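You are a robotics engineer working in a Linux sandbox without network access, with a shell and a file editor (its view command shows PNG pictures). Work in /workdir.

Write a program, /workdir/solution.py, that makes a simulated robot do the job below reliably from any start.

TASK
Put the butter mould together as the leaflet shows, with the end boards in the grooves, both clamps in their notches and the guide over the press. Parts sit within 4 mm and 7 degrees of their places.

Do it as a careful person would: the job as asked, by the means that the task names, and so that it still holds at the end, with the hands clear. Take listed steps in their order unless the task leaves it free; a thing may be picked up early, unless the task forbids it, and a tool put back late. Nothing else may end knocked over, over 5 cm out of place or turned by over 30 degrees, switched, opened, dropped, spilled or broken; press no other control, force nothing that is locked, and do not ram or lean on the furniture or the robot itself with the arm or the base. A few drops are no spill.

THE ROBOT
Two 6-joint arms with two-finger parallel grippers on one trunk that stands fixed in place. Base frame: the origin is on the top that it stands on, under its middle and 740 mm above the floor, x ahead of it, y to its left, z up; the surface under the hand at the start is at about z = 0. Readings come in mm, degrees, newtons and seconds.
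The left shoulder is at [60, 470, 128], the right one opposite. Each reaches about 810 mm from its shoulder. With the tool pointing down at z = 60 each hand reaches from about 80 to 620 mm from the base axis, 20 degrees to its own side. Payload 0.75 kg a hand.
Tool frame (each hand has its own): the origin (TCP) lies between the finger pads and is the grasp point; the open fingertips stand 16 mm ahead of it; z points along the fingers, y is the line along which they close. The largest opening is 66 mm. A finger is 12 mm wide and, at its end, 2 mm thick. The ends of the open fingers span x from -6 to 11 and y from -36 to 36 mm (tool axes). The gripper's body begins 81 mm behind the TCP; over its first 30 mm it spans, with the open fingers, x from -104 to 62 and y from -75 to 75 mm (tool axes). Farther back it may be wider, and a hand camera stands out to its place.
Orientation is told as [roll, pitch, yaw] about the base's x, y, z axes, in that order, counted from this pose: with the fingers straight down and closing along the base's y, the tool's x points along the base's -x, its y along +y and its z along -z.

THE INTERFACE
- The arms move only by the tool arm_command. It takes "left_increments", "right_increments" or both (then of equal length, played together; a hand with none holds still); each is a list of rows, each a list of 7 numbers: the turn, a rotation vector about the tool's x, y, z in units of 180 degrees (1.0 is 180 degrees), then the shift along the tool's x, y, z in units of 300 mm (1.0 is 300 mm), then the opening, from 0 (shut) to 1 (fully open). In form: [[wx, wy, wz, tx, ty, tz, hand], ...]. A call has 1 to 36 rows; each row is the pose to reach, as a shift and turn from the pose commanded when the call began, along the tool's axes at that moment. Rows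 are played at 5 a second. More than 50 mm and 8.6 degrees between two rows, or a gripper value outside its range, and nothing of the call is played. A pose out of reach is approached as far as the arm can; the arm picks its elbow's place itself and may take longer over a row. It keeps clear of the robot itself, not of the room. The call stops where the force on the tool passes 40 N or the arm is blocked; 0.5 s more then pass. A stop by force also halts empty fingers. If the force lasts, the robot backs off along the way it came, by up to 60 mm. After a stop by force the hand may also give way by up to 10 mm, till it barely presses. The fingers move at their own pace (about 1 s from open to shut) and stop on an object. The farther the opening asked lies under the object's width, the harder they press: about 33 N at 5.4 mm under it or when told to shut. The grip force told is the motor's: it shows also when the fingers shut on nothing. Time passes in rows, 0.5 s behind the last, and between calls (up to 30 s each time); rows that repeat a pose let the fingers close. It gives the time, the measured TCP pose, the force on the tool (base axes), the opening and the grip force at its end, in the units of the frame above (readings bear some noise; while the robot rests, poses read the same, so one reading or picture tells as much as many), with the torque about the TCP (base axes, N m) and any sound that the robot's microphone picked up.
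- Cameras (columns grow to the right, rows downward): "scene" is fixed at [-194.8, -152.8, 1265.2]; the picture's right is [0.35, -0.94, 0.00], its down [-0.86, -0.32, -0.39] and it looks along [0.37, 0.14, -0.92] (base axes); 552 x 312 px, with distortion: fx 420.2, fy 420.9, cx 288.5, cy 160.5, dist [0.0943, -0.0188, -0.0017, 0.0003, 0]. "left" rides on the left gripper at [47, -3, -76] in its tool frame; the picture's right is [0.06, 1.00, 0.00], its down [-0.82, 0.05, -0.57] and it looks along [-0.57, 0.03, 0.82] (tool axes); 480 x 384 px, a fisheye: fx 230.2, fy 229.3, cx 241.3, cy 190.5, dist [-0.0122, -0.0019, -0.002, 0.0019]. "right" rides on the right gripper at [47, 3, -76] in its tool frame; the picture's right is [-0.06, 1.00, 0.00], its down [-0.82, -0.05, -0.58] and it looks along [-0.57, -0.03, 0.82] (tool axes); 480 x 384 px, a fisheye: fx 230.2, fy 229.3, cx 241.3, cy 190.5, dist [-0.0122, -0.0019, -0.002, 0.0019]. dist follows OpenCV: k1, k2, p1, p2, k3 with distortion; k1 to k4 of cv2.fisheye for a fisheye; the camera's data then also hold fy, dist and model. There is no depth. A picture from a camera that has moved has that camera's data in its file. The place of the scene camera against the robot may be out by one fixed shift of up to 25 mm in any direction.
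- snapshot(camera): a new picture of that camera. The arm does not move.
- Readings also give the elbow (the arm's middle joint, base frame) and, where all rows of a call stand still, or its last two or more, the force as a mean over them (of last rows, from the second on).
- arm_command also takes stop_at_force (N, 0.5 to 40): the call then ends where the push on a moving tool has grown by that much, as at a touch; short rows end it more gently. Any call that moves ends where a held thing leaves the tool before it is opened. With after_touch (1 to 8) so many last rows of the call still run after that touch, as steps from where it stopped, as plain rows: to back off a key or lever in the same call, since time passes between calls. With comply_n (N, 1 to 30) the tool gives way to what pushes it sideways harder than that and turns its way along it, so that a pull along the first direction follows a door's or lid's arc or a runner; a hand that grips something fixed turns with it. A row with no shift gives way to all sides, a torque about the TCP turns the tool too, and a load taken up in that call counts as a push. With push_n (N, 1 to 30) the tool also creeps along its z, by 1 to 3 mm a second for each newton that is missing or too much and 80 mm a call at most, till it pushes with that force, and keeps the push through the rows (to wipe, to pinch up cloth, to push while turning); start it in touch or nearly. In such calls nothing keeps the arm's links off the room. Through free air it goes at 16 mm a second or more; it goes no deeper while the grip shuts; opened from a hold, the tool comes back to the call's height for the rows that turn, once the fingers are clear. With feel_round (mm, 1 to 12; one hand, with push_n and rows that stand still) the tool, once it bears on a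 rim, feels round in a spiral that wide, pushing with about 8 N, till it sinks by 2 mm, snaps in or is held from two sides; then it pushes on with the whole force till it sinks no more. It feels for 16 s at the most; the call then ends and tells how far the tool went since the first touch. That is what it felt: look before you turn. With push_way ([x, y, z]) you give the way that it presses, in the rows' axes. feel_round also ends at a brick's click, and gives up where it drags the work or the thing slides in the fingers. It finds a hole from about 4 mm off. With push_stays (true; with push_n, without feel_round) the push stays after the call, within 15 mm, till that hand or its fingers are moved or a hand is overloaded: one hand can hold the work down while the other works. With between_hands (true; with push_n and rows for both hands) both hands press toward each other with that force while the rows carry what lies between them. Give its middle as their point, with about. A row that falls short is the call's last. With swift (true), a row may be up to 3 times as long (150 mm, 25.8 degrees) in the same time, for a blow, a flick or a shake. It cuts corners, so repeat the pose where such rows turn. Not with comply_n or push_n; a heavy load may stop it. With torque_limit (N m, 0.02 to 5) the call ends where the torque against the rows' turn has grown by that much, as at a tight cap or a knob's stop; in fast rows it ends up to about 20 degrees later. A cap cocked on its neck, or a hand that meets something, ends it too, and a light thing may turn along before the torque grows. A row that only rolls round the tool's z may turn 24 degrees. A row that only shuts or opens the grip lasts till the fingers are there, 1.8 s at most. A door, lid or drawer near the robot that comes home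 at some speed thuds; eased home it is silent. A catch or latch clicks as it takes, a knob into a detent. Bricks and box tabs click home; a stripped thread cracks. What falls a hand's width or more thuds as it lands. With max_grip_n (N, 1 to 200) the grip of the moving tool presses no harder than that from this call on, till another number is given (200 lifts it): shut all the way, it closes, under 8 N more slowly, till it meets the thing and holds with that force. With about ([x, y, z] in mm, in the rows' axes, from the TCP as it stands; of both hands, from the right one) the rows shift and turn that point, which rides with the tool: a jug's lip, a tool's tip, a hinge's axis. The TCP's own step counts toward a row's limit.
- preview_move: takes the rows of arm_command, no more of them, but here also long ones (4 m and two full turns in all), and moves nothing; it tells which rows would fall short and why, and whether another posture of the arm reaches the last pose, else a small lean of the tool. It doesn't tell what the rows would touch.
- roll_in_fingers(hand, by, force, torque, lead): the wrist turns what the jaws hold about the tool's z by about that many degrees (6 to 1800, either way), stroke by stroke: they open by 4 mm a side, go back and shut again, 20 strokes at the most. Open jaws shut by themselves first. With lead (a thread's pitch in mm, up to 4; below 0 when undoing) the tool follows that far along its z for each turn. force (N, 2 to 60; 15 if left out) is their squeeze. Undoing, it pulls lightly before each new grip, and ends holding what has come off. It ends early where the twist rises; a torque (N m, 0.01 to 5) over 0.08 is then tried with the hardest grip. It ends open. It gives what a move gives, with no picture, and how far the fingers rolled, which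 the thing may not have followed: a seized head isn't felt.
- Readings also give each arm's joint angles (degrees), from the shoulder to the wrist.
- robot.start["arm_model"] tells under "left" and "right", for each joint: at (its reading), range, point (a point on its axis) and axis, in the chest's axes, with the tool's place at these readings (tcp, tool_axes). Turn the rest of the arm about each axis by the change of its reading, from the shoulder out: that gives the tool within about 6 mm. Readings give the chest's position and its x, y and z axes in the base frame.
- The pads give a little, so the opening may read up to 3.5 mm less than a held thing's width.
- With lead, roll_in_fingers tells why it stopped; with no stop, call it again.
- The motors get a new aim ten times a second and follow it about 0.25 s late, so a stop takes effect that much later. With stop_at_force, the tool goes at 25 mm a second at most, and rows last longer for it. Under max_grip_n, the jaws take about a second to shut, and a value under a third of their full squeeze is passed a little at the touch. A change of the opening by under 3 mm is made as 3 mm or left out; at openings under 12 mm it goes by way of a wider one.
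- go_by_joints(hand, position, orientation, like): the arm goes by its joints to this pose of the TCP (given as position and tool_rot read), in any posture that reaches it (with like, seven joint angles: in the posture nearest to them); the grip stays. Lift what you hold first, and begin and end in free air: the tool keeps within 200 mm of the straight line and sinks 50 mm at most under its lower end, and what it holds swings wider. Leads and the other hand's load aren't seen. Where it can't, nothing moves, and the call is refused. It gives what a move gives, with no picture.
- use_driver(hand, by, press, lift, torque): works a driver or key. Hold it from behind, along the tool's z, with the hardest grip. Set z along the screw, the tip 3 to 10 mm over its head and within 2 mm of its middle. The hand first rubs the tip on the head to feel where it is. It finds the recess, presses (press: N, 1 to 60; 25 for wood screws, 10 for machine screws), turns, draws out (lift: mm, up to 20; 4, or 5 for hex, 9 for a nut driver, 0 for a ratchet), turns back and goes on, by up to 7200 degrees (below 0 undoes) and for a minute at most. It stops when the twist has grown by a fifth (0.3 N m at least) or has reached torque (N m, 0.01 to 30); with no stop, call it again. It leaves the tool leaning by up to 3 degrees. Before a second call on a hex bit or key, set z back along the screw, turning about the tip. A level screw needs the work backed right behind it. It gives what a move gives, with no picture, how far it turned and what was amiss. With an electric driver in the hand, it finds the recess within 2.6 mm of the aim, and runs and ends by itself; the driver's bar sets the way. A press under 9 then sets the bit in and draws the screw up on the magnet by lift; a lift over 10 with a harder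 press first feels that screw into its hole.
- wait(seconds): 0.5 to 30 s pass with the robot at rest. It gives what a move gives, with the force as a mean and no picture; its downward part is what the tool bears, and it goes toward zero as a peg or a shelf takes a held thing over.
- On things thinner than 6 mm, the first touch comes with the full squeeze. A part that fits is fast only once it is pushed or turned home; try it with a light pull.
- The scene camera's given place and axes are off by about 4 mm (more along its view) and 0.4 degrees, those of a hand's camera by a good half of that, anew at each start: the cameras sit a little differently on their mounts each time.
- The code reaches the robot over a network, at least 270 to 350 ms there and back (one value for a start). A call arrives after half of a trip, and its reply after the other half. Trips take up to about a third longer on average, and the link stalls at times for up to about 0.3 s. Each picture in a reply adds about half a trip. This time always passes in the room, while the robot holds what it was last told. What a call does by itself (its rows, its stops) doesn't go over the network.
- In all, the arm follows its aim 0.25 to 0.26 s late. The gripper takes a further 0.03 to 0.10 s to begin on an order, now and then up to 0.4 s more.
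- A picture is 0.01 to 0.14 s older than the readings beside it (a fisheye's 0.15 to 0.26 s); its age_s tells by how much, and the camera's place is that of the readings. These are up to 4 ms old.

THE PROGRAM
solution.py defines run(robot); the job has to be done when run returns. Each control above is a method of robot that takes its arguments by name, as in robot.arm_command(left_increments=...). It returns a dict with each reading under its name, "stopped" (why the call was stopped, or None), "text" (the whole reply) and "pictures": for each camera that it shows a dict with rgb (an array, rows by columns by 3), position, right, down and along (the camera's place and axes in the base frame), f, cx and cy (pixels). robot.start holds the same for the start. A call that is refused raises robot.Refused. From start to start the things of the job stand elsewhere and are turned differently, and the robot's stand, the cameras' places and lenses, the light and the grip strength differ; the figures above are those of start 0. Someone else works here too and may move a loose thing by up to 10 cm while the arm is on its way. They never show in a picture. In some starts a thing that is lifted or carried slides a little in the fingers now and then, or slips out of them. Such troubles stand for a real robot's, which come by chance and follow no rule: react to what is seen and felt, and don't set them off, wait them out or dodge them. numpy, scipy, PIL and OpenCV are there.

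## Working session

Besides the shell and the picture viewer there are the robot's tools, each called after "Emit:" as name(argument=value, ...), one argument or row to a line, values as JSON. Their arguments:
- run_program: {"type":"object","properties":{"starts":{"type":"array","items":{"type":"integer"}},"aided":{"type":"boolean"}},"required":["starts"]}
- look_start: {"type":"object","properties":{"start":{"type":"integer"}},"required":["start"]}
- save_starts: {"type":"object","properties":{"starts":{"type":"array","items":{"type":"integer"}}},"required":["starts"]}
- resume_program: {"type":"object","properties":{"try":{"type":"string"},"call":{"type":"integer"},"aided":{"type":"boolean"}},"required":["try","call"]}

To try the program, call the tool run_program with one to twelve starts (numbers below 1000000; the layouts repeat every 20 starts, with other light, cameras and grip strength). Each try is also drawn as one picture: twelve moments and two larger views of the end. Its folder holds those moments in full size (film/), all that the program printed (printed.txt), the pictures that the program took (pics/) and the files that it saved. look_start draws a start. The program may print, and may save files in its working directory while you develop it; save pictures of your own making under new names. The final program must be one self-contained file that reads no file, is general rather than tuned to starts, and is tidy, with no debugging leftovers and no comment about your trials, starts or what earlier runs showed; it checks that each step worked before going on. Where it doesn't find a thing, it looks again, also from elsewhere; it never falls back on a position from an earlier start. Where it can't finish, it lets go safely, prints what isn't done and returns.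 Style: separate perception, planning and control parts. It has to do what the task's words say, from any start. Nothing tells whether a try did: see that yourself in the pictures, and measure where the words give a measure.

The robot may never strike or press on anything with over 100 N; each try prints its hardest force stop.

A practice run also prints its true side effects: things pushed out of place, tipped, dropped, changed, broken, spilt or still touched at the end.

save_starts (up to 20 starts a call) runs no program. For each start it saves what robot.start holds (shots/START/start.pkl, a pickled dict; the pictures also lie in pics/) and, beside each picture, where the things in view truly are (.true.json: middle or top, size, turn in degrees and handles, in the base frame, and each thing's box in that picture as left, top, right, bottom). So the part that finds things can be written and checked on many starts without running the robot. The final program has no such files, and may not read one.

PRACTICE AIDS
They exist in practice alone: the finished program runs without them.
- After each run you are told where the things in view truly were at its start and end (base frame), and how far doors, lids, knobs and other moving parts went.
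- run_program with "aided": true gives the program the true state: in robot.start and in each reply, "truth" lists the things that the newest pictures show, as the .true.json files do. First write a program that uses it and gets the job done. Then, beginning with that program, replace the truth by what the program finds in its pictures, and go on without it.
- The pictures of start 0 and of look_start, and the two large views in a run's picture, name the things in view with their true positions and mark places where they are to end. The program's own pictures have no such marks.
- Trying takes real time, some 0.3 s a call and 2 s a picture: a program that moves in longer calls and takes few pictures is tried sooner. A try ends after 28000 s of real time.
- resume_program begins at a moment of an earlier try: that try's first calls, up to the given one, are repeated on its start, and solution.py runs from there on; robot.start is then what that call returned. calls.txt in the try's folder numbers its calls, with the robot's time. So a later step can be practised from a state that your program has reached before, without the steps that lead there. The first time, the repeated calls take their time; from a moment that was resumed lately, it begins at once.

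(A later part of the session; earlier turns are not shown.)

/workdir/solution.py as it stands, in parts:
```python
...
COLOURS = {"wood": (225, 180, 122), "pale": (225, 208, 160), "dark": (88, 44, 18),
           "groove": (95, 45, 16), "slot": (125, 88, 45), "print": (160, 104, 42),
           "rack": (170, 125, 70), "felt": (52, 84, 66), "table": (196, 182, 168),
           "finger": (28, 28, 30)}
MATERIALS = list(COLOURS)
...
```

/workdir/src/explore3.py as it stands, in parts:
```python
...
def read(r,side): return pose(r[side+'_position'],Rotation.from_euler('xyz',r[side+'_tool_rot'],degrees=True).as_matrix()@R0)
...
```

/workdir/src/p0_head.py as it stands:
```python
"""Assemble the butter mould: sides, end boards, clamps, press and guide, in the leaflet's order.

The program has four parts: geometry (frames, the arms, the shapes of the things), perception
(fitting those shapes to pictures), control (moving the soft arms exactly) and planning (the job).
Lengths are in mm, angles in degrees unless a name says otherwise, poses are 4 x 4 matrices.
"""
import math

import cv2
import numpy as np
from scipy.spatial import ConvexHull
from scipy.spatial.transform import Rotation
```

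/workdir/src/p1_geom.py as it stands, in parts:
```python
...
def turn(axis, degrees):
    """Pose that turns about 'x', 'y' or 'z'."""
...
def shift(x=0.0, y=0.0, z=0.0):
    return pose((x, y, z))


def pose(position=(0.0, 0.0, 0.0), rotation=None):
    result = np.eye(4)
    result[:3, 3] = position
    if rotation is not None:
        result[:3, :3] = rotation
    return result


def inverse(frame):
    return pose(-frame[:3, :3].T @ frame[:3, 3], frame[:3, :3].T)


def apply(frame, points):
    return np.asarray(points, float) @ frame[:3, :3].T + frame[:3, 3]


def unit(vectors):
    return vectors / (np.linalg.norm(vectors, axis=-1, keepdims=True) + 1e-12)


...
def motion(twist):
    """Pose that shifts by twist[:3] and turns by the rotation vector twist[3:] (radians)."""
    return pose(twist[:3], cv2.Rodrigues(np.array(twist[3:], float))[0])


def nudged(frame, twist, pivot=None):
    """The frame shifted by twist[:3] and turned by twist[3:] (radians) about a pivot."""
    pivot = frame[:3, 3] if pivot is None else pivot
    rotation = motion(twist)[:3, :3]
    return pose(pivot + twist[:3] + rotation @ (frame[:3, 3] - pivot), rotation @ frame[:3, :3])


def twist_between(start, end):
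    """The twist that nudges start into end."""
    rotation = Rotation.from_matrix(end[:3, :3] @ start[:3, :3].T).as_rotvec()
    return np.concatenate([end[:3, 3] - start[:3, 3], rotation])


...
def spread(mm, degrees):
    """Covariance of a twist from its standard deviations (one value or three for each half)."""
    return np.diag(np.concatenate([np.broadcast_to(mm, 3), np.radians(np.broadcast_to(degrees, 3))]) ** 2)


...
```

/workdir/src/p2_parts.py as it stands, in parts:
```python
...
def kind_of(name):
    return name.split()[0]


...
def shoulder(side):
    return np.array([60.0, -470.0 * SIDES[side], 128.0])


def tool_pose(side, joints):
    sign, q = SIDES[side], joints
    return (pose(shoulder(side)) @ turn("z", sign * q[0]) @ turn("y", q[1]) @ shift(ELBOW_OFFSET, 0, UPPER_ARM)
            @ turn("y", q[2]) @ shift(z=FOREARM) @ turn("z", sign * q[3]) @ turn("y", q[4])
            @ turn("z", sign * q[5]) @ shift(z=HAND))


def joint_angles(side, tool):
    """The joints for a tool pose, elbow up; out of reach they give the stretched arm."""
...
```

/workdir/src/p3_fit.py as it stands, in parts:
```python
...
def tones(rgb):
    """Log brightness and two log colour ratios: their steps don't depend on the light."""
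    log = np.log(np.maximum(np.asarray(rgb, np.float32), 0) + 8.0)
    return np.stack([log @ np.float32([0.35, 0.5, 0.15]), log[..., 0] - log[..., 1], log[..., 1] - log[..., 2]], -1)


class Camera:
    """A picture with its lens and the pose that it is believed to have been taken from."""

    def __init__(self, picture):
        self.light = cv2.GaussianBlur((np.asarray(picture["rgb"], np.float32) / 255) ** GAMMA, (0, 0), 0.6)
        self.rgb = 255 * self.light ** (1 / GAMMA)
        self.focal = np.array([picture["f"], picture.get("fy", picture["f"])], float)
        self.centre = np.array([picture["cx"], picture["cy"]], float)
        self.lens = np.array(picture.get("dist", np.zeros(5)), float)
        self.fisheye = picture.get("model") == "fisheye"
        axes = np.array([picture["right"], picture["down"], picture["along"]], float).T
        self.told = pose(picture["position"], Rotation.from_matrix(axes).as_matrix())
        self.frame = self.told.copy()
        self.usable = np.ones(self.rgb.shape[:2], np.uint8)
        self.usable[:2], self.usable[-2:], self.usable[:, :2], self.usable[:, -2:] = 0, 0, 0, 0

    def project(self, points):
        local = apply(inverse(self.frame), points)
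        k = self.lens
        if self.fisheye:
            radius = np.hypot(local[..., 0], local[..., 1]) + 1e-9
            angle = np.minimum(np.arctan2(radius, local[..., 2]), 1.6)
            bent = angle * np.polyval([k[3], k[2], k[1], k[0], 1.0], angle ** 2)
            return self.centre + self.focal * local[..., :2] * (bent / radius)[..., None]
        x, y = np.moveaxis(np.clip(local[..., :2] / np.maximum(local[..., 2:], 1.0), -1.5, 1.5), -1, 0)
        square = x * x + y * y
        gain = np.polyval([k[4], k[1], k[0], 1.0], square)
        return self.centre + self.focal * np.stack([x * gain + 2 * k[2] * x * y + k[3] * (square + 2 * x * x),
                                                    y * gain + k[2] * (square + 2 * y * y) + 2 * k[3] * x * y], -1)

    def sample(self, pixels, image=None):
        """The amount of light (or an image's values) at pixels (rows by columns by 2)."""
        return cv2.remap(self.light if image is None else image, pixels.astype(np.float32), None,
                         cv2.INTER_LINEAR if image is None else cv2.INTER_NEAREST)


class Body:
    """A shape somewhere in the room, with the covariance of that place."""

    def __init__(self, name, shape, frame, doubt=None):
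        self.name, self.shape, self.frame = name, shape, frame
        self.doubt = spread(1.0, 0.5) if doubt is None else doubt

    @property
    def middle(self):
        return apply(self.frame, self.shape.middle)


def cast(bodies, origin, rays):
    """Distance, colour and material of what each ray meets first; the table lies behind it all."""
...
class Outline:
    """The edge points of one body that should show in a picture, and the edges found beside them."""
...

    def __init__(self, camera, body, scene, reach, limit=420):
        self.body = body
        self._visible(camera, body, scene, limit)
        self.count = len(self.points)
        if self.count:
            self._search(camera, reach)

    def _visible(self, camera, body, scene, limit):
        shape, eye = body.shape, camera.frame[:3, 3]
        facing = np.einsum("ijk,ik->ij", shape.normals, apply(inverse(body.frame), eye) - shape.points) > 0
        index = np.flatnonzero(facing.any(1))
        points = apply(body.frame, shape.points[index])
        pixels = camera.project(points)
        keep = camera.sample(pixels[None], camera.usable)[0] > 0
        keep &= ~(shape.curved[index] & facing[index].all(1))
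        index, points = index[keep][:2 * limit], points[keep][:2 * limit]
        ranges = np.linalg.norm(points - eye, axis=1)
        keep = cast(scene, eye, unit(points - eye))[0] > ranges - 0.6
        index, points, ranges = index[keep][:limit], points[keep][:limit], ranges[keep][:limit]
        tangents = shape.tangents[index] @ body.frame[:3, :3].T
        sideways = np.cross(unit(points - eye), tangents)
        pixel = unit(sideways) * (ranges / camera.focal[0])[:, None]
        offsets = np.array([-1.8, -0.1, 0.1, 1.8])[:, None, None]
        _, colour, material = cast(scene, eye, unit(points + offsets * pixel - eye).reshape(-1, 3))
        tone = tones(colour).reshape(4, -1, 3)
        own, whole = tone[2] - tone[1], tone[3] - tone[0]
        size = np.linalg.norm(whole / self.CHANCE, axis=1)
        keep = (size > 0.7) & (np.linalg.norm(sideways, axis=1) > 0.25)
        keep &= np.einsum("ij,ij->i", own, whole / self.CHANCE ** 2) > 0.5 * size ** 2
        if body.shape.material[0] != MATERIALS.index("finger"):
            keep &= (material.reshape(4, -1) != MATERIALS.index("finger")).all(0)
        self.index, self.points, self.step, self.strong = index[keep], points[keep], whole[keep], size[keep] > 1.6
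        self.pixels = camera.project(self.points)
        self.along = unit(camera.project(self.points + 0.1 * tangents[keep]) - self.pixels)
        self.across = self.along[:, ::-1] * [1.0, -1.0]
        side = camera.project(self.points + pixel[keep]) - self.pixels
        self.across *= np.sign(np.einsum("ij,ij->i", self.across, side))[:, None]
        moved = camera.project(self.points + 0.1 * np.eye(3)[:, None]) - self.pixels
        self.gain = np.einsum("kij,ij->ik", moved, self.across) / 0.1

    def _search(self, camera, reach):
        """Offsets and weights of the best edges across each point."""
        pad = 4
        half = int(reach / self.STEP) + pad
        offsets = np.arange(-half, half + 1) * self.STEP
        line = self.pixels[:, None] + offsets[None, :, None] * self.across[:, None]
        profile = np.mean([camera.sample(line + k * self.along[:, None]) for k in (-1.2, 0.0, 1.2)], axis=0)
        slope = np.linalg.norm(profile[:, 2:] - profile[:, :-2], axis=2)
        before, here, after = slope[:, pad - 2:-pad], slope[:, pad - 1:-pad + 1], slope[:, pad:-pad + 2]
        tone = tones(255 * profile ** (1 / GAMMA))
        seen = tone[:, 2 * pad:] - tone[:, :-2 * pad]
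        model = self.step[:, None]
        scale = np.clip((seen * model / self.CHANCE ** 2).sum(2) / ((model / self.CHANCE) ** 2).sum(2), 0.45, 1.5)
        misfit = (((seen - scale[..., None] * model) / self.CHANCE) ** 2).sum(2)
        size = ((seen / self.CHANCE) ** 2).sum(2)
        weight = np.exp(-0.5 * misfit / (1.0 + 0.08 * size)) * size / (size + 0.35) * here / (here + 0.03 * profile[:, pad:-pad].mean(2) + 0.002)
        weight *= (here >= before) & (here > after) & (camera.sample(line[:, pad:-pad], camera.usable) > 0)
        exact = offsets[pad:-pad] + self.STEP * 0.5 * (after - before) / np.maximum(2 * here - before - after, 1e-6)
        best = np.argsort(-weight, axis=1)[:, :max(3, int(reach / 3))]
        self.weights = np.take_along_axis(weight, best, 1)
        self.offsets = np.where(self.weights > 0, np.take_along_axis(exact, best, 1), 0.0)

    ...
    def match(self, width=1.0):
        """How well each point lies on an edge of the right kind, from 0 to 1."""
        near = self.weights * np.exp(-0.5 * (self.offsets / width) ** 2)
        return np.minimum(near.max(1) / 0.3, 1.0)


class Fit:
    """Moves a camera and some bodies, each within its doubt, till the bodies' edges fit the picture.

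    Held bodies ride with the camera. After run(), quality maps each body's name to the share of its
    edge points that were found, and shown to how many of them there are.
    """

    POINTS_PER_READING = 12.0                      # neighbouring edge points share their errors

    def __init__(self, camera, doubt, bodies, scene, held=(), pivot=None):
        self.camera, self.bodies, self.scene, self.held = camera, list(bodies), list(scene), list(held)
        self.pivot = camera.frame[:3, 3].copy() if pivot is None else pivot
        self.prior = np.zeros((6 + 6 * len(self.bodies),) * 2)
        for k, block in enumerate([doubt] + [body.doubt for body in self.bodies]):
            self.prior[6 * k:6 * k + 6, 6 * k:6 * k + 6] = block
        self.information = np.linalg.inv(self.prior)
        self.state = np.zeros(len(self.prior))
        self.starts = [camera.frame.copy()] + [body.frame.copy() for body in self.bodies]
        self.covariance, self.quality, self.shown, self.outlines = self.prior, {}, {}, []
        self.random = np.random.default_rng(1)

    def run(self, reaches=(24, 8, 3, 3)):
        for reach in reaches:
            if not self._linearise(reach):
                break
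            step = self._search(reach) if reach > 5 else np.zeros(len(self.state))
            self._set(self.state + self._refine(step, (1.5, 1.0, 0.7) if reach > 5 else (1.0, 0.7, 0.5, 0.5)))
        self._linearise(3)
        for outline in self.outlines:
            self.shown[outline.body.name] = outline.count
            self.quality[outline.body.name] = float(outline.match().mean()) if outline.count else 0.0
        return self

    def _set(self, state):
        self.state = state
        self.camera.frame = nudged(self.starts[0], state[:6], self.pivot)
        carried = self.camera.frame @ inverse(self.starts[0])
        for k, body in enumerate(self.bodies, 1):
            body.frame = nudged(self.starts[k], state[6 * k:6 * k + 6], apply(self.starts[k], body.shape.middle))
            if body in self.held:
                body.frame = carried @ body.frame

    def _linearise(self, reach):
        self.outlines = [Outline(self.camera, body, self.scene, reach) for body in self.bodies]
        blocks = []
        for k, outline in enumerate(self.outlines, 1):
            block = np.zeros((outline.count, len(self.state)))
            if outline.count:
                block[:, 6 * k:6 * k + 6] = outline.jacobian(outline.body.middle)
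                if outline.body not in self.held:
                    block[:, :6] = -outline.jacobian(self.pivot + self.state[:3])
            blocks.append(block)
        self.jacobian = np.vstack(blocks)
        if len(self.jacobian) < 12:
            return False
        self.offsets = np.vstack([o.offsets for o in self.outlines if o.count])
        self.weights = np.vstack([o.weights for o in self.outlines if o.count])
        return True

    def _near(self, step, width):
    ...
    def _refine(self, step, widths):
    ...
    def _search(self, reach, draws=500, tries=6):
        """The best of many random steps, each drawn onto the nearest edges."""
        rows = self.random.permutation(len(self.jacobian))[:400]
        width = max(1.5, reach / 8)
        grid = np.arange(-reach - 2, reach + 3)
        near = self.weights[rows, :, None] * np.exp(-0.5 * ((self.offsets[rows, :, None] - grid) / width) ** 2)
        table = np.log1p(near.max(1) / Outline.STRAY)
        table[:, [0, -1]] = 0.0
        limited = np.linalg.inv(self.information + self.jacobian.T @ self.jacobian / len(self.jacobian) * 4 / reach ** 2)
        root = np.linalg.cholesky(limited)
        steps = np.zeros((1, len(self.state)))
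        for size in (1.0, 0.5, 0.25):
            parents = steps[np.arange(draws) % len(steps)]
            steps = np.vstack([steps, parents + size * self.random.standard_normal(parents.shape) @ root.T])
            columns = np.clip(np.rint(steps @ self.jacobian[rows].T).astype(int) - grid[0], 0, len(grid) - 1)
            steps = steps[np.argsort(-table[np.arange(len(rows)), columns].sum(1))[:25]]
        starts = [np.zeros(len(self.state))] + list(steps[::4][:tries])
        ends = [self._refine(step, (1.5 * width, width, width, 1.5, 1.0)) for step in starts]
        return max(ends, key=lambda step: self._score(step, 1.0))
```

```bash
cd /workdir; python3 - <<'E'
s=open('old/p3_fit.py').read()
s=s.replace('''        self.usable[:2], self.usable[-2:], self.usable[:, :2], self.usable[:, -2:] = 0, 0, 0, 0
''','''        self.usable[:2], self.usable[-2:], self.usable[:, :2], self.usable[:, -2:] = 0, 0, 0, 0
        if self.fisheye:
            rows, columns = np.indices(self.usable.shape)
            self.usable[(np.hypot(columns - self.centre[0], rows - self.centre[1]) > 1.05 * self.focal[0])
                        | (rows > self.centre[1] + 0.6 * self.focal[1])] = 0

    def hide(self, points, margin):
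        """Leave out what a convex thing covers, and some pixels round it."""
        hull = cv2.convexHull(np.rint(self.project(points)).astype(np.int32))
        cv2.fillConvexPoly(self.usable, hull, 0)
        cv2.polylines(self.usable, [hull], True, 0, 2 * margin)

    def rays(self, pixels):
        """Directions in the room that pixels look along."""
        angles = np.linspace(0.0, 1.45 if self.fisheye else 0.9, 60)
        fan = apply(self.frame, 100 * np.stack([np.sin(angles), 0 * angles, np.cos(angles)], 1))
        offsets = (pixels - self.centre) / self.focal
        angle = np.interp(np.linalg.norm(offsets, axis=1), (self.project(fan)[:, 0] - self.centre[0]) / self.focal[0], angles)
        return np.hstack([unit(offsets) * np.sin(angle)[:, None], np.cos(angle)[:, None]]) @ self.frame[:3, :3].T
''')
s=s.replace('''    """A shape somewhere in the room, with the covariance of that place."""

    def __init__(self, name, shape, frame, doubt=None):
        self.name, self.shape, self.frame = name, shape, frame
        self.doubt = spread(1.0, 0.5) if doubt is None else doubt
''','''    """One of the things, somewhere in the room."""

    def __init__(self, name, frame):
        self.name, self.kind, self.frame = name, kind_of(name), frame
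        self.shape = SHAPES[self.kind]
''')
s=s.replace('''        if body.shape.material[0] != MATERIALS.index("finger"):
            keep &= (material.reshape(4, -1) != MATERIALS.index("finger")).all(0)
''','')
s=s.replace("_, colour, material = cast(scene, eye, unit(points + offsets * pixel - eye).reshape(-1, 3))","colour = cast(scene, eye, unit(points + offsets * pixel - eye).reshape(-1, 3))[1]")
s=s.replace("self.index, self.points, self.step, self.strong = index[keep], points[keep], whole[keep], size[keep] > 1.6","self.points, self.step = points[keep], whole[keep]")
s=s.replace('''    def __init__(self, camera, body, scene, reach, limit=420):
        self.body = body
        self._visible(camera, body, scene, limit)
        self.count = len(self.points)
        if self.count:
            self._search(camera, reach)
''','''    def __init__(self, camera, body, scene, limit=420):
        self.body = body
        self._visible(camera, body, scene, limit)
        self.count = len(self.points)
''')
s=s.replace('''    def _search(self, camera, reach):
        """Offsets''','''    def search(self, camera, reach):
        """Offsets''')
a=s.index('class Fit:'); b=s.index('    def _set(self, state):')
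s=s[:a]+'''class Fit:
    """Moves a camera and some bodies, within their joint covariance, till their edges fit the picture.

    The state is the camera's twist about a pivot, then each body's twist about its middle. Held bodies
    ride with the camera. Afterwards quality tells for each body what share of its edge points was
    found, and shown how many of them there are.
    """

    POINTS_PER_READING = 12.0                      # neighbouring edge points share their errors

    def __init__(self, camera, pivot, bodies, prior, scene, held=()):
        self.camera, self.pivot, self.bodies, self.scene, self.held = camera, pivot, bodies, scene, held
        self.information, self.covariance, self.state = np.linalg.inv(prior), prior, np.zeros(len(prior))
        self.starts = [camera.frame] + [body.frame for body in bodies]
        self.random = np.random.default_rng(1)
        if self._linearise():
            swing = np.sqrt(np.einsum("ij,jk,ik->i", self.jacobian, prior, self.jacobian))
            self._run(float(np.clip(3.0 * np.percentile(swing, 85), 3.0, 60.0)))
        else:
            self._seek(3.0)
        self.shown = {o.body.name: o.count for o in self.outlines}
        self.quality = {o.body.name: float(o.match().mean()) if o.count else 0.0 for o in self.outlines}

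    def _run(self, reach):
        reaches = [reach / 2.3 ** k for k in range(4) if reach / 2.3 ** k > 4.0] + [3.0, 3.0]
        for reach in reaches:
            self._seek(reach)
            step = self._search(reach) if reach > 4 else np.zeros(len(self.state))
            self._set(self.state + self._refine(step, (1.5, 1.0, 0.7) if reach > 4 else (1.0, 0.7, 0.5, 0.5)))
            if not self._linearise():
                break
        self._seek(3.0)

'''+s[b:]
s=s.replace('''    def _linearise(self, reach):
        self.outlines = [Outline(self.camera, body, self.scene, reach) for body in self.bodies]''','''    def _linearise(self):
        self.outlines = [Outline(self.camera, body, self.scene) for body in self.bodies]''')
s=s.replace('''        if len(self.jacobian) < 12:
            return False
        self.offsets = np.vstack([o.offsets for o in self.outlines if o.count])
        self.weights = np.vstack([o.weights for o in self.outlines if o.count])
        return True
''','''        return len(self.jacobian) >= 12

    def _seek(self, reach):
        seen = [outline for outline in self.outlines if outline.count]
        for outline in seen:
            outline.search(self.camera, reach)
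        if seen:
            self.offsets, self.weights = np.vstack([o.offsets for o in seen]), np.vstack([o.weights for o in seen])
''')
s=s.replace('''        keep = camera.sample(pixels[None], camera.usable)[0] > 0
''','''        keep = camera.sample(pixels[None], camera.usable)[0] > 0
''')
open('src/p3_fit.py','w').write(s+'\n\n')
E
cat > src/p4_belief.py <<'E'
# ======================================================================================
# Perception: what is believed about the things and about the errors of the arms and cameras
# ======================================================================================

class FixedMount:
    """The scene camera: its true pose is the told one, nudged by an unknown twist."""

    def __init__(self):
        self.doubt, self.errors = spread(11.0, 0.4), np.zeros(6)

    def camera(self, told, errors):
        return nudged(told, errors)

    def pivot(self, told):
        return told[:3, 3] + self.errors[:3]


class HandMount:
    """An arm with its camera: how their true poses follow from the joint readings.

    The errors are the joints' offsets and three twists: of the shoulder, of the camera on the hand,
    and a small remainder at the tool, which holds only near the posture where it was seen.
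    """

    SHOULDER, CAMERA, REMAINDER = slice(6, 12), slice(12, 18), slice(18, 24)
    REMAINDER_DOUBT = spread(0.6, 0.15)

    def __init__(self, side, tool_to_camera):
        self.side, self.tool_to_camera, self.errors = side, tool_to_camera, np.zeros(24)
        self.doubt = block_diag(np.diag(np.radians([1.3, 1.0, 1.0, 2.8, 2.2, 3.8]) ** 2),
                                spread(3.0, 0.35), spread(1.8, 0.25), self.REMAINDER_DOUBT)

    def _shoulder(self, errors):
        return nudged(np.eye(4), errors[self.SHOULDER], shoulder(self.side))

    def tool(self, joints, errors=None):
        errors = self.errors if errors is None else errors
        return (self._shoulder(errors) @ tool_pose(self.side, joints + np.degrees(errors[:6]))
                @ motion(errors[self.REMAINDER]))

    def joints(self, tool):
        """The readings at which the tool truly has this pose."""
        ideal = inverse(self._shoulder(self.errors)) @ tool @ inverse(motion(self.errors[self.REMAINDER]))
        return joint_angles(self.side, ideal) - np.degrees(self.errors[:6])

    def lens(self, errors=None):
        """The camera's pose in the tool's frame."""
        return self.tool_to_camera @ motion((self.errors if errors is None else errors)[self.CAMERA])

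    def joints_of(self, told):
        return joint_angles(self.side, told @ inverse(self.tool_to_camera))

    def camera(self, told, errors):
        return self.tool(self.joints_of(told), errors) @ self.lens(errors)

    def pivot(self, told):
        return self.tool(self.joints_of(told))[:3, 3]


class Belief:
    """Places of the things and errors of the mounts, under one covariance (a Kalman filter)."""

    def __init__(self, mounts):
        self.mounts, self.bodies = mounts, {}
        blocks = {**{name: mount.doubt for name, mount in mounts.items()}, **{name: np.eye(6) for name in NAMES}}
        self.doubt = block_diag(*blocks.values())
        ends = np.cumsum([len(block) for block in blocks.values()])
        self.rows = {name: np.arange(end - len(block), end) for (name, block), end in zip(blocks.items(), ends)}

    def __getitem__(self, name):
        return self.bodies[name]

    def others(self, *names):
        return [body for name, body in self.bodies.items() if name not in names]

    def save(self):
        return ({name: body.frame for name, body in self.bodies.items()},
                {name: mount.errors for name, mount in self.mounts.items()}, self.doubt.copy())

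    def restore(self, saved):
        frames, errors, doubt = saved
        self.bodies, self.doubt = {name: Body(name, frame) for name, frame in frames.items()}, doubt.copy()
        for name, mount in self.mounts.items():
            mount.errors = errors[name]

    def put(self, name, frame, doubt):
        """Begin anew with a thing's place."""
        rows = self.rows[name]
        self.bodies[name] = Body(name, frame)
        self.doubt[rows], self.doubt[:, rows] = 0.0, 0.0
        self.doubt[np.ix_(rows, rows)] = doubt

    def loosen(self, names, doubt):
        """Allow that these things have moved together, by a twist about the first one's middle."""
        link = np.zeros((len(self.doubt), 6))
        for name in names:
            link[self.rows[name]] = np.eye(6)
            link[self.rows[name][:3], 3:] = np.cross(np.eye(3), self[name].middle - self[names[0]].middle).T
        self.doubt += link @ doubt @ link.T

    def fade(self, side, kept):
        """Keep only a share of what is known about an arm's local remainder."""
        mount, scale = self.mounts[side], np.ones(len(self.doubt))
        rows = self.rows[side][mount.REMAINDER]
        scale[rows] = kept
        mount.errors = mount.errors * scale[self.rows[side]]
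        self.doubt *= np.outer(scale, scale)
        self.doubt[np.ix_(rows, rows)] += (1 - kept ** 2) * mount.REMAINDER_DOUBT

    def aim(self, camera):
        """Give the camera its believed pose."""
        mount = self.mounts[camera.name]
        camera.frame = mount.camera(camera.told, mount.errors)

    def observe(self, camera, names, held=()):
        """Take in what a picture's edges tell about these things and the camera. Returns the fit."""
        mount, bodies = self.mounts[camera.name], [self[name] for name in names]
        self.aim(camera)
        start, pivot = camera.frame, mount.pivot(camera.told)
        link = np.zeros((6 + 6 * len(names), len(self.doubt)))
        for row, step in zip(self.rows[camera.name], 1e-4 * np.eye(len(mount.errors))):
            change = mount.camera(camera.told, mount.errors + step) @ inverse(start)
            link[:6, row] = 1e4 * np.concatenate([apply(change, pivot) - pivot, twist_between(np.eye(4), change)[3:]])
        for k, name in enumerate(names, 1):
            link[6 * k:6 * k + 6, self.rows[name]] = np.eye(6)
        prior = link @ self.doubt @ link.T + block_diag(*[spread(0.02, 0.005)] * (1 + len(names)))
        fit = Fit(camera, pivot, bodies, prior, list(self.bodies.values()), [self[name] for name in held])
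        gain = self.doubt @ link.T @ np.linalg.inv(prior)
        self.doubt -= gain @ (prior - fit.covariance) @ gain.T
        self.doubt = (self.doubt + self.doubt.T) / 2
        change = gain @ fit.state
        for body in self.others(*names):
            body.frame = nudged(body.frame, change[self.rows[body.name]], body.middle)
        for name, each in self.mounts.items():
            each.errors = each.errors + change[self.rows[name]]
        self._absorb(mount, camera, link[:6, self.rows[camera.name]], pivot)
        return fit

    @staticmethod
    def _absorb(mount, camera, link, pivot):
        """Large changes aren't quite linear: adjust the errors till they give the fitted camera pose."""
        for _ in range(2):
            rest = camera.frame @ inverse(mount.camera(camera.told, mount.errors))
            twist = np.concatenate([apply(rest, pivot) - pivot, twist_between(np.eye(4), rest)[3:]])
            mount.errors = mount.errors + mount.doubt @ link.T @ np.linalg.solve(link @ mount.doubt @ link.T, twist)


E
sed -i 's/^from scipy.spatial import ConvexHull/from scipy.linalg import block_diag\nfrom scipy.spatial import ConvexHull/' src/p0_head.py
python3 - <<'E'
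s=open('/workdir/src/p3_fit.py').read()
s=s.replace('''    def __init__(self, picture):
        self.light =''','''    def __init__(self, name, picture):
        self.name = name
        self.light =''')
open('/workdir/src/p3_fit.py','w').write(s)
E
cat > src/dev.py <<'E'
import sys,time,pickle,json,glob; sys.path.insert(0,'/workdir/src')
from viewer import grid,lab,pics
for _f in sorted(glob.glob('/workdir/src/p[0-9]_*.py')): exec(compile(open(_f).read(),_f,'exec'))
np.set_printoptions(linewidth=220,suppress=True,precision=2)
KIND={'butter mould base':'base','long mould side':'side','mould end board':'end','mould clamp':'clamp','butter press':'press','press guide':'guide','butter mould board':'mat'}
def truth_frames(things):
    out={}; n={}
    for t in sorted(things,key=lambda t:abs(t['centre'][1])):
        k=KIND.get(t['name'])
        if not k: continue
        n[k]=n.get(k,0)+1; name=k+(' %d'%n[k] if k in('side','end','clamp') else '')
        yaw=t['yaw']+(90 if k in('end','clamp','guide','mat') else 0)
        F=shift(*t['centre'])@turn('z',yaw)
        if t['tilt']>45: F=F@turn('x',t['tilt'])
        out[name]=F@shift(z=-(11.5 if k=='mat' else SHAPES[k].high[2]/2))
    return out
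def shot(n):
    s=pickle.load(open(f'/workdir/shots/{n}/start.pkl','rb')); return s,truth_frames(json.load(open(f'/workdir/shots/{n}/pics/000_scene.true.json'))['things'])
def overlay(cam,bodies,S=2,rgb=None):
    im=cv2.resize(np.ascontiguousarray(np.clip(cam.rgb if rgb is None else rgb,0,255)[...,::-1].astype(np.uint8)),None,fx=S,fy=S,interpolation=cv2.INTER_CUBIC)
    m=cv2.resize(cam.usable,None,fx=S,fy=S,interpolation=cv2.INTER_NEAREST); im[m==0]=im[m==0]*.75+[30,0,30]
    for b in bodies:
        o=Outline(cam,b,bodies)
        if o.count:
            o.search(cam,3)
            for p,m in zip(o.pixels,o.match()): cv2.circle(im,(int((p[0]+.5)*S),int((p[1]+.5)*S)),1,(255,0,0) if m>.5 else (0,0,255),-1)
    return im
E
cat > /tmp/t.py <<'E'
exec(open('src/dev.py').read())
for n in range(20):
    s,T=shot(n); B=Belief({'scene':FixedMount()})
    for k,f in T.items(): B.put(k,f,spread(.5,.5))
    cam=Camera('scene',s['pictures']['scene']); t=time.time()
    fit=B.observe(cam,list(T))
    px=np.stack(np.meshgrid(np.arange(552),np.arange(312)),-1).reshape(-1,2).astype(float); r=cam.rays(px)
    d,col,m=cast(B.others(),cam.frame[:3,3],r); P=cam.frame[:3,3]+d[:,None]*r
    near=(np.abs(apply(inverse(T['mat']),P)[:,:2])<MAT_HALF+40).all(1); tn=tones(cam.rgb).reshape(-1,3); ok=near&(cam.rgb.reshape(-1,3).max(1)>35)
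    out=''
    for k in('table','felt','wood','pale','dark'):
        mm=(cv2.erode((m==MATERIALS.index(k)).reshape(312,552).astype(np.uint8),np.ones((2,2)))>0).ravel()&ok
        if k=='table': ref=np.median(tn[mm],0); out+=' T'+str(ref)
        elif mm.sum(): out+=' '+k[0]+str(np.median(tn[mm],0)-ref)
    print(n,out,np.round(list(fit.quality.values()),1),round(time.time()-t,1))
print([tones(COLOURS[k])-tones(COLOURS['table']) for k in('felt','wood','pale','dark')])
E
python3 /tmp/t.py
```

```text
Traceback (most recent call last):
  File "/tmp/t.py", line 6, in <module>
    fit=B.observe(cam,list(T))
  File "/workdir/src/p4_belief.py", line 127, in observe
    fit = Fit(camera, pivot, bodies, prior, list(self.bodies.values()), [self[name] for name in held])
  File "/workdir/src/p3_fit.py", line 187, in __init__
    self._run(float(np.clip(3.0 * np.percentile(swing, 85), 3.0, 60.0)))
    ~~~~~~~~~^^^^^^^^^^^^^^^^^^^^^^^^^^^^^^^^^^^^^^^^^^^^^^^^^^^^^^^^^^^
  File "/workdir/src/p3_fit.py", line 197, in _run
    step = self._search(reach) if reach > 4 else np.zeros(len(self.state))
           ~~~~~~~~~~~~^^^^^^^
  File "/workdir/src/p3_fit.py", line 267, in _search
    steps = steps[np.argsort(-table[np.arange(len(rows)), columns].sum(1))[:25]]
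                              ~~~~~^^^^^^^^^^^^^^^^^^^^^^^^^^^^^^^
IndexError: arrays used as indices must be of integer (or boolean) type
```

```bash
cd /workdir; sed -i 's/grid = np.arange(-reach - 2, reach + 3)/grid = np.arange(-int(reach) - 3, int(reach) + 4)/' src/p3_fit.py; export OMP_NUM_THREADS=1; python3 /tmp/t.py
```

```text
0  T[4.89 0.06 0.14] f[-0.9  -0.55  0.16] w[-0.08  0.14  0.3 ] p[0.09 0.01 0.13] d[-1.23  0.36  0.61] [1.  0.7 0.7 0.9 0.6 0.9 0.7 0.7 0.7 0.9] 1.1
1  T[ 5.14 -0.07  0.01] f[-0.88 -0.49  0.08] w[-0.08  0.14  0.26] p[0.12 0.03 0.14] d[-1.25  0.35  0.41] [1.  0.8 0.8 0.8 0.8 0.6 1.  0.7 0.9 0.8] 0.9
2  T[5.3  0.07 0.09] f[-0.75 -0.36  0.07] w[-0.09  0.11  0.2 ] p[0.06 0.01 0.11] d[-1.19 -0.04 -0.06] [1.  0.8 0.7 0.3 0.4 0.9 0.8 0.5 0.  0.5] 0.9
3  T[5.03 0.07 0.14] f[-0.86 -0.56  0.13] w[-0.02  0.13  0.28] p[-0.11  0.02  0.17] d[-1.26  0.35  0.62] [0.7 1.  0.5 0.5 1.  0.8 0.1 0.5 1.  0.6] 0.9
4  T[4.95 0.25 0.21] f[-0.93 -0.55  0.14] w[-0.03  0.12  0.26] p[0.01 0.02 0.16] d[-1.33  0.37  0.57] [0.5 0.7 1.  0.7 0.9 0.5 0.4 0.2 1.  0.2] 0.9
5  T[5.01 0.1  0.11] f[-0.82 -0.45  0.1 ] w[-0.01  0.12  0.24] p[-0.11  0.03  0.16] d[-1.18  0.27  0.45] [0.3 0.8 1.  0.4 0.2 1.  0.4 0.6 1.  0.6] 0.8
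6  T[5.15 0.07 0.12] f[-0.82 -0.43  0.1 ] w[0.   0.13 0.26] p[0.07 0.02 0.14] d[-1.13  0.33  0.41] [0.6 1.  0.7 0.8 1.  0.7 1.  0.4 0.4 0.9] 0.9
7  T[5.02 0.09 0.18] f[-0.83 -0.44  0.11] w[-0.    0.12  0.24] p[0.   0.02 0.15] d[-1.22  0.33  0.57] [0.7 0.9 0.6 0.6 1.  0.5 0.2 1.  0.6 0.4] 0.8
8  T[4.95 0.1  0.14] f[-0.82 -0.47  0.14] w[-0.04  0.13  0.29] p[0.12 0.   0.12] d[-1.22  0.37  0.65] [0.7 1.  0.8 0.6 0.9 0.6 0.9 0.6 0.7 0.9] 0.8
9  T[4.93 0.05 0.09] f[-0.87 -0.55  0.09] w[-0.03  0.14  0.26] p[0.09 0.01 0.12] d[-1.18  0.32  0.41] [0.7 1.  0.5 0.9 0.5 1.  1.  0.3 0.9 0.6] 0.9
10  T[5.4  0.05 0.11] f[-0.87 -0.36  0.07] w[-0.04  0.11  0.23] p[ 0.06 -0.01  0.13] d[-1.15  0.32  0.35] [0.7 1.  0.7 0.5 0.6 1.  0.5 0.9 0.7 0.4] 1.1
11  T[4.93 0.04 0.12] f[-0.93 -0.49  0.11] w[-0.03  0.13  0.27] p[-0.08  0.04  0.21] d[-1.13  0.31  0.57] [0.3 0.7 0.6 0.9 0.9 0.5 0.9 0.9 0.3 1. ] 0.9
12  T[5.29 0.06 0.09] f[-0.72 -0.39  0.06] w[0.   0.12 0.21] p[0.09 0.01 0.12] d[-1.11  0.34  0.36] [0.8 0.8 0.9 0.5 0.6 0.6 1.  0.6 0.9 0.9] 0.9
13  T[5.24 0.06 0.09] f[-0.67 -0.38  0.06] w[-0.02  0.13  0.24] p[0.15 0.01 0.12] d[-1.1   0.35  0.37] [0.8 0.9 1.  1.  1.  0.7 0.7 0.9 0.8 0.9] 0.9
14  T[5.21 0.07 0.12] f[-0.77 -0.35  0.09] w[-0.03  0.13  0.24] p[0.11 0.01 0.11] d[-1.07  0.3   0.41] [0.7 0.9 0.7 0.7 0.7 0.9 0.7 0.9 0.2 0.7] 0.9
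15  T[4.87 0.04 0.09] f[-0.81 -0.53  0.11] w[0.03 0.13 0.26] p[0.14 0.01 0.13] d[-1.06  0.33  0.37] [0.7 1.  0.7 0.4 1.  0.9 0.4 1.  0.5 0.5] 0.8
16  T[ 5.23 -0.01  0.03] f[-0.76 -0.41  0.05] w[-0.03  0.12  0.21] p[0.02 0.02 0.13] d[-0.87  0.1   0.11] [0.7 1.  0.8 1.  1.  0.9 0.7 0.3 0.7 0.3] 0.8
17  T[5.14 0.08 0.09] f[-0.9  -0.48  0.09] w[-0.03  0.13  0.25] p[0.09 0.02 0.14] d[-1.24  0.37  0.54] [1.  0.8 0.8 0.6 0.5 0.9 0.9 0.8 0.9 0.8] 0.9
18  T[5.09 0.11 0.13] f[-0.79 -0.42  0.09] w[-0.08  0.13  0.26] p[0.08 0.01 0.12] d[-1.29  0.33  0.47] [0.7 1.  0.8 1.  1.  0.3 0.8 0.7 0.6 0.8] 1.0
19  T[4.88 0.03 0.11] f[-0.9  -0.57  0.17] w[-0.    0.13  0.27] p[0.06 0.02 0.15] d[-1.19  0.35  0.59] [1.  0.7 0.8 0.8 1.  0.4 0.5 0.5 0.9 1. ] 0.9
[array([-0.92, -0.5 ,  0.14], dtype=float32), array([-0.  ,  0.14,  0.29], dtype=float32), array([0.1 , 0.  , 0.17], dtype=float32), array([-1.2 ,  0.54,  0.62], dtype=float32)]
```

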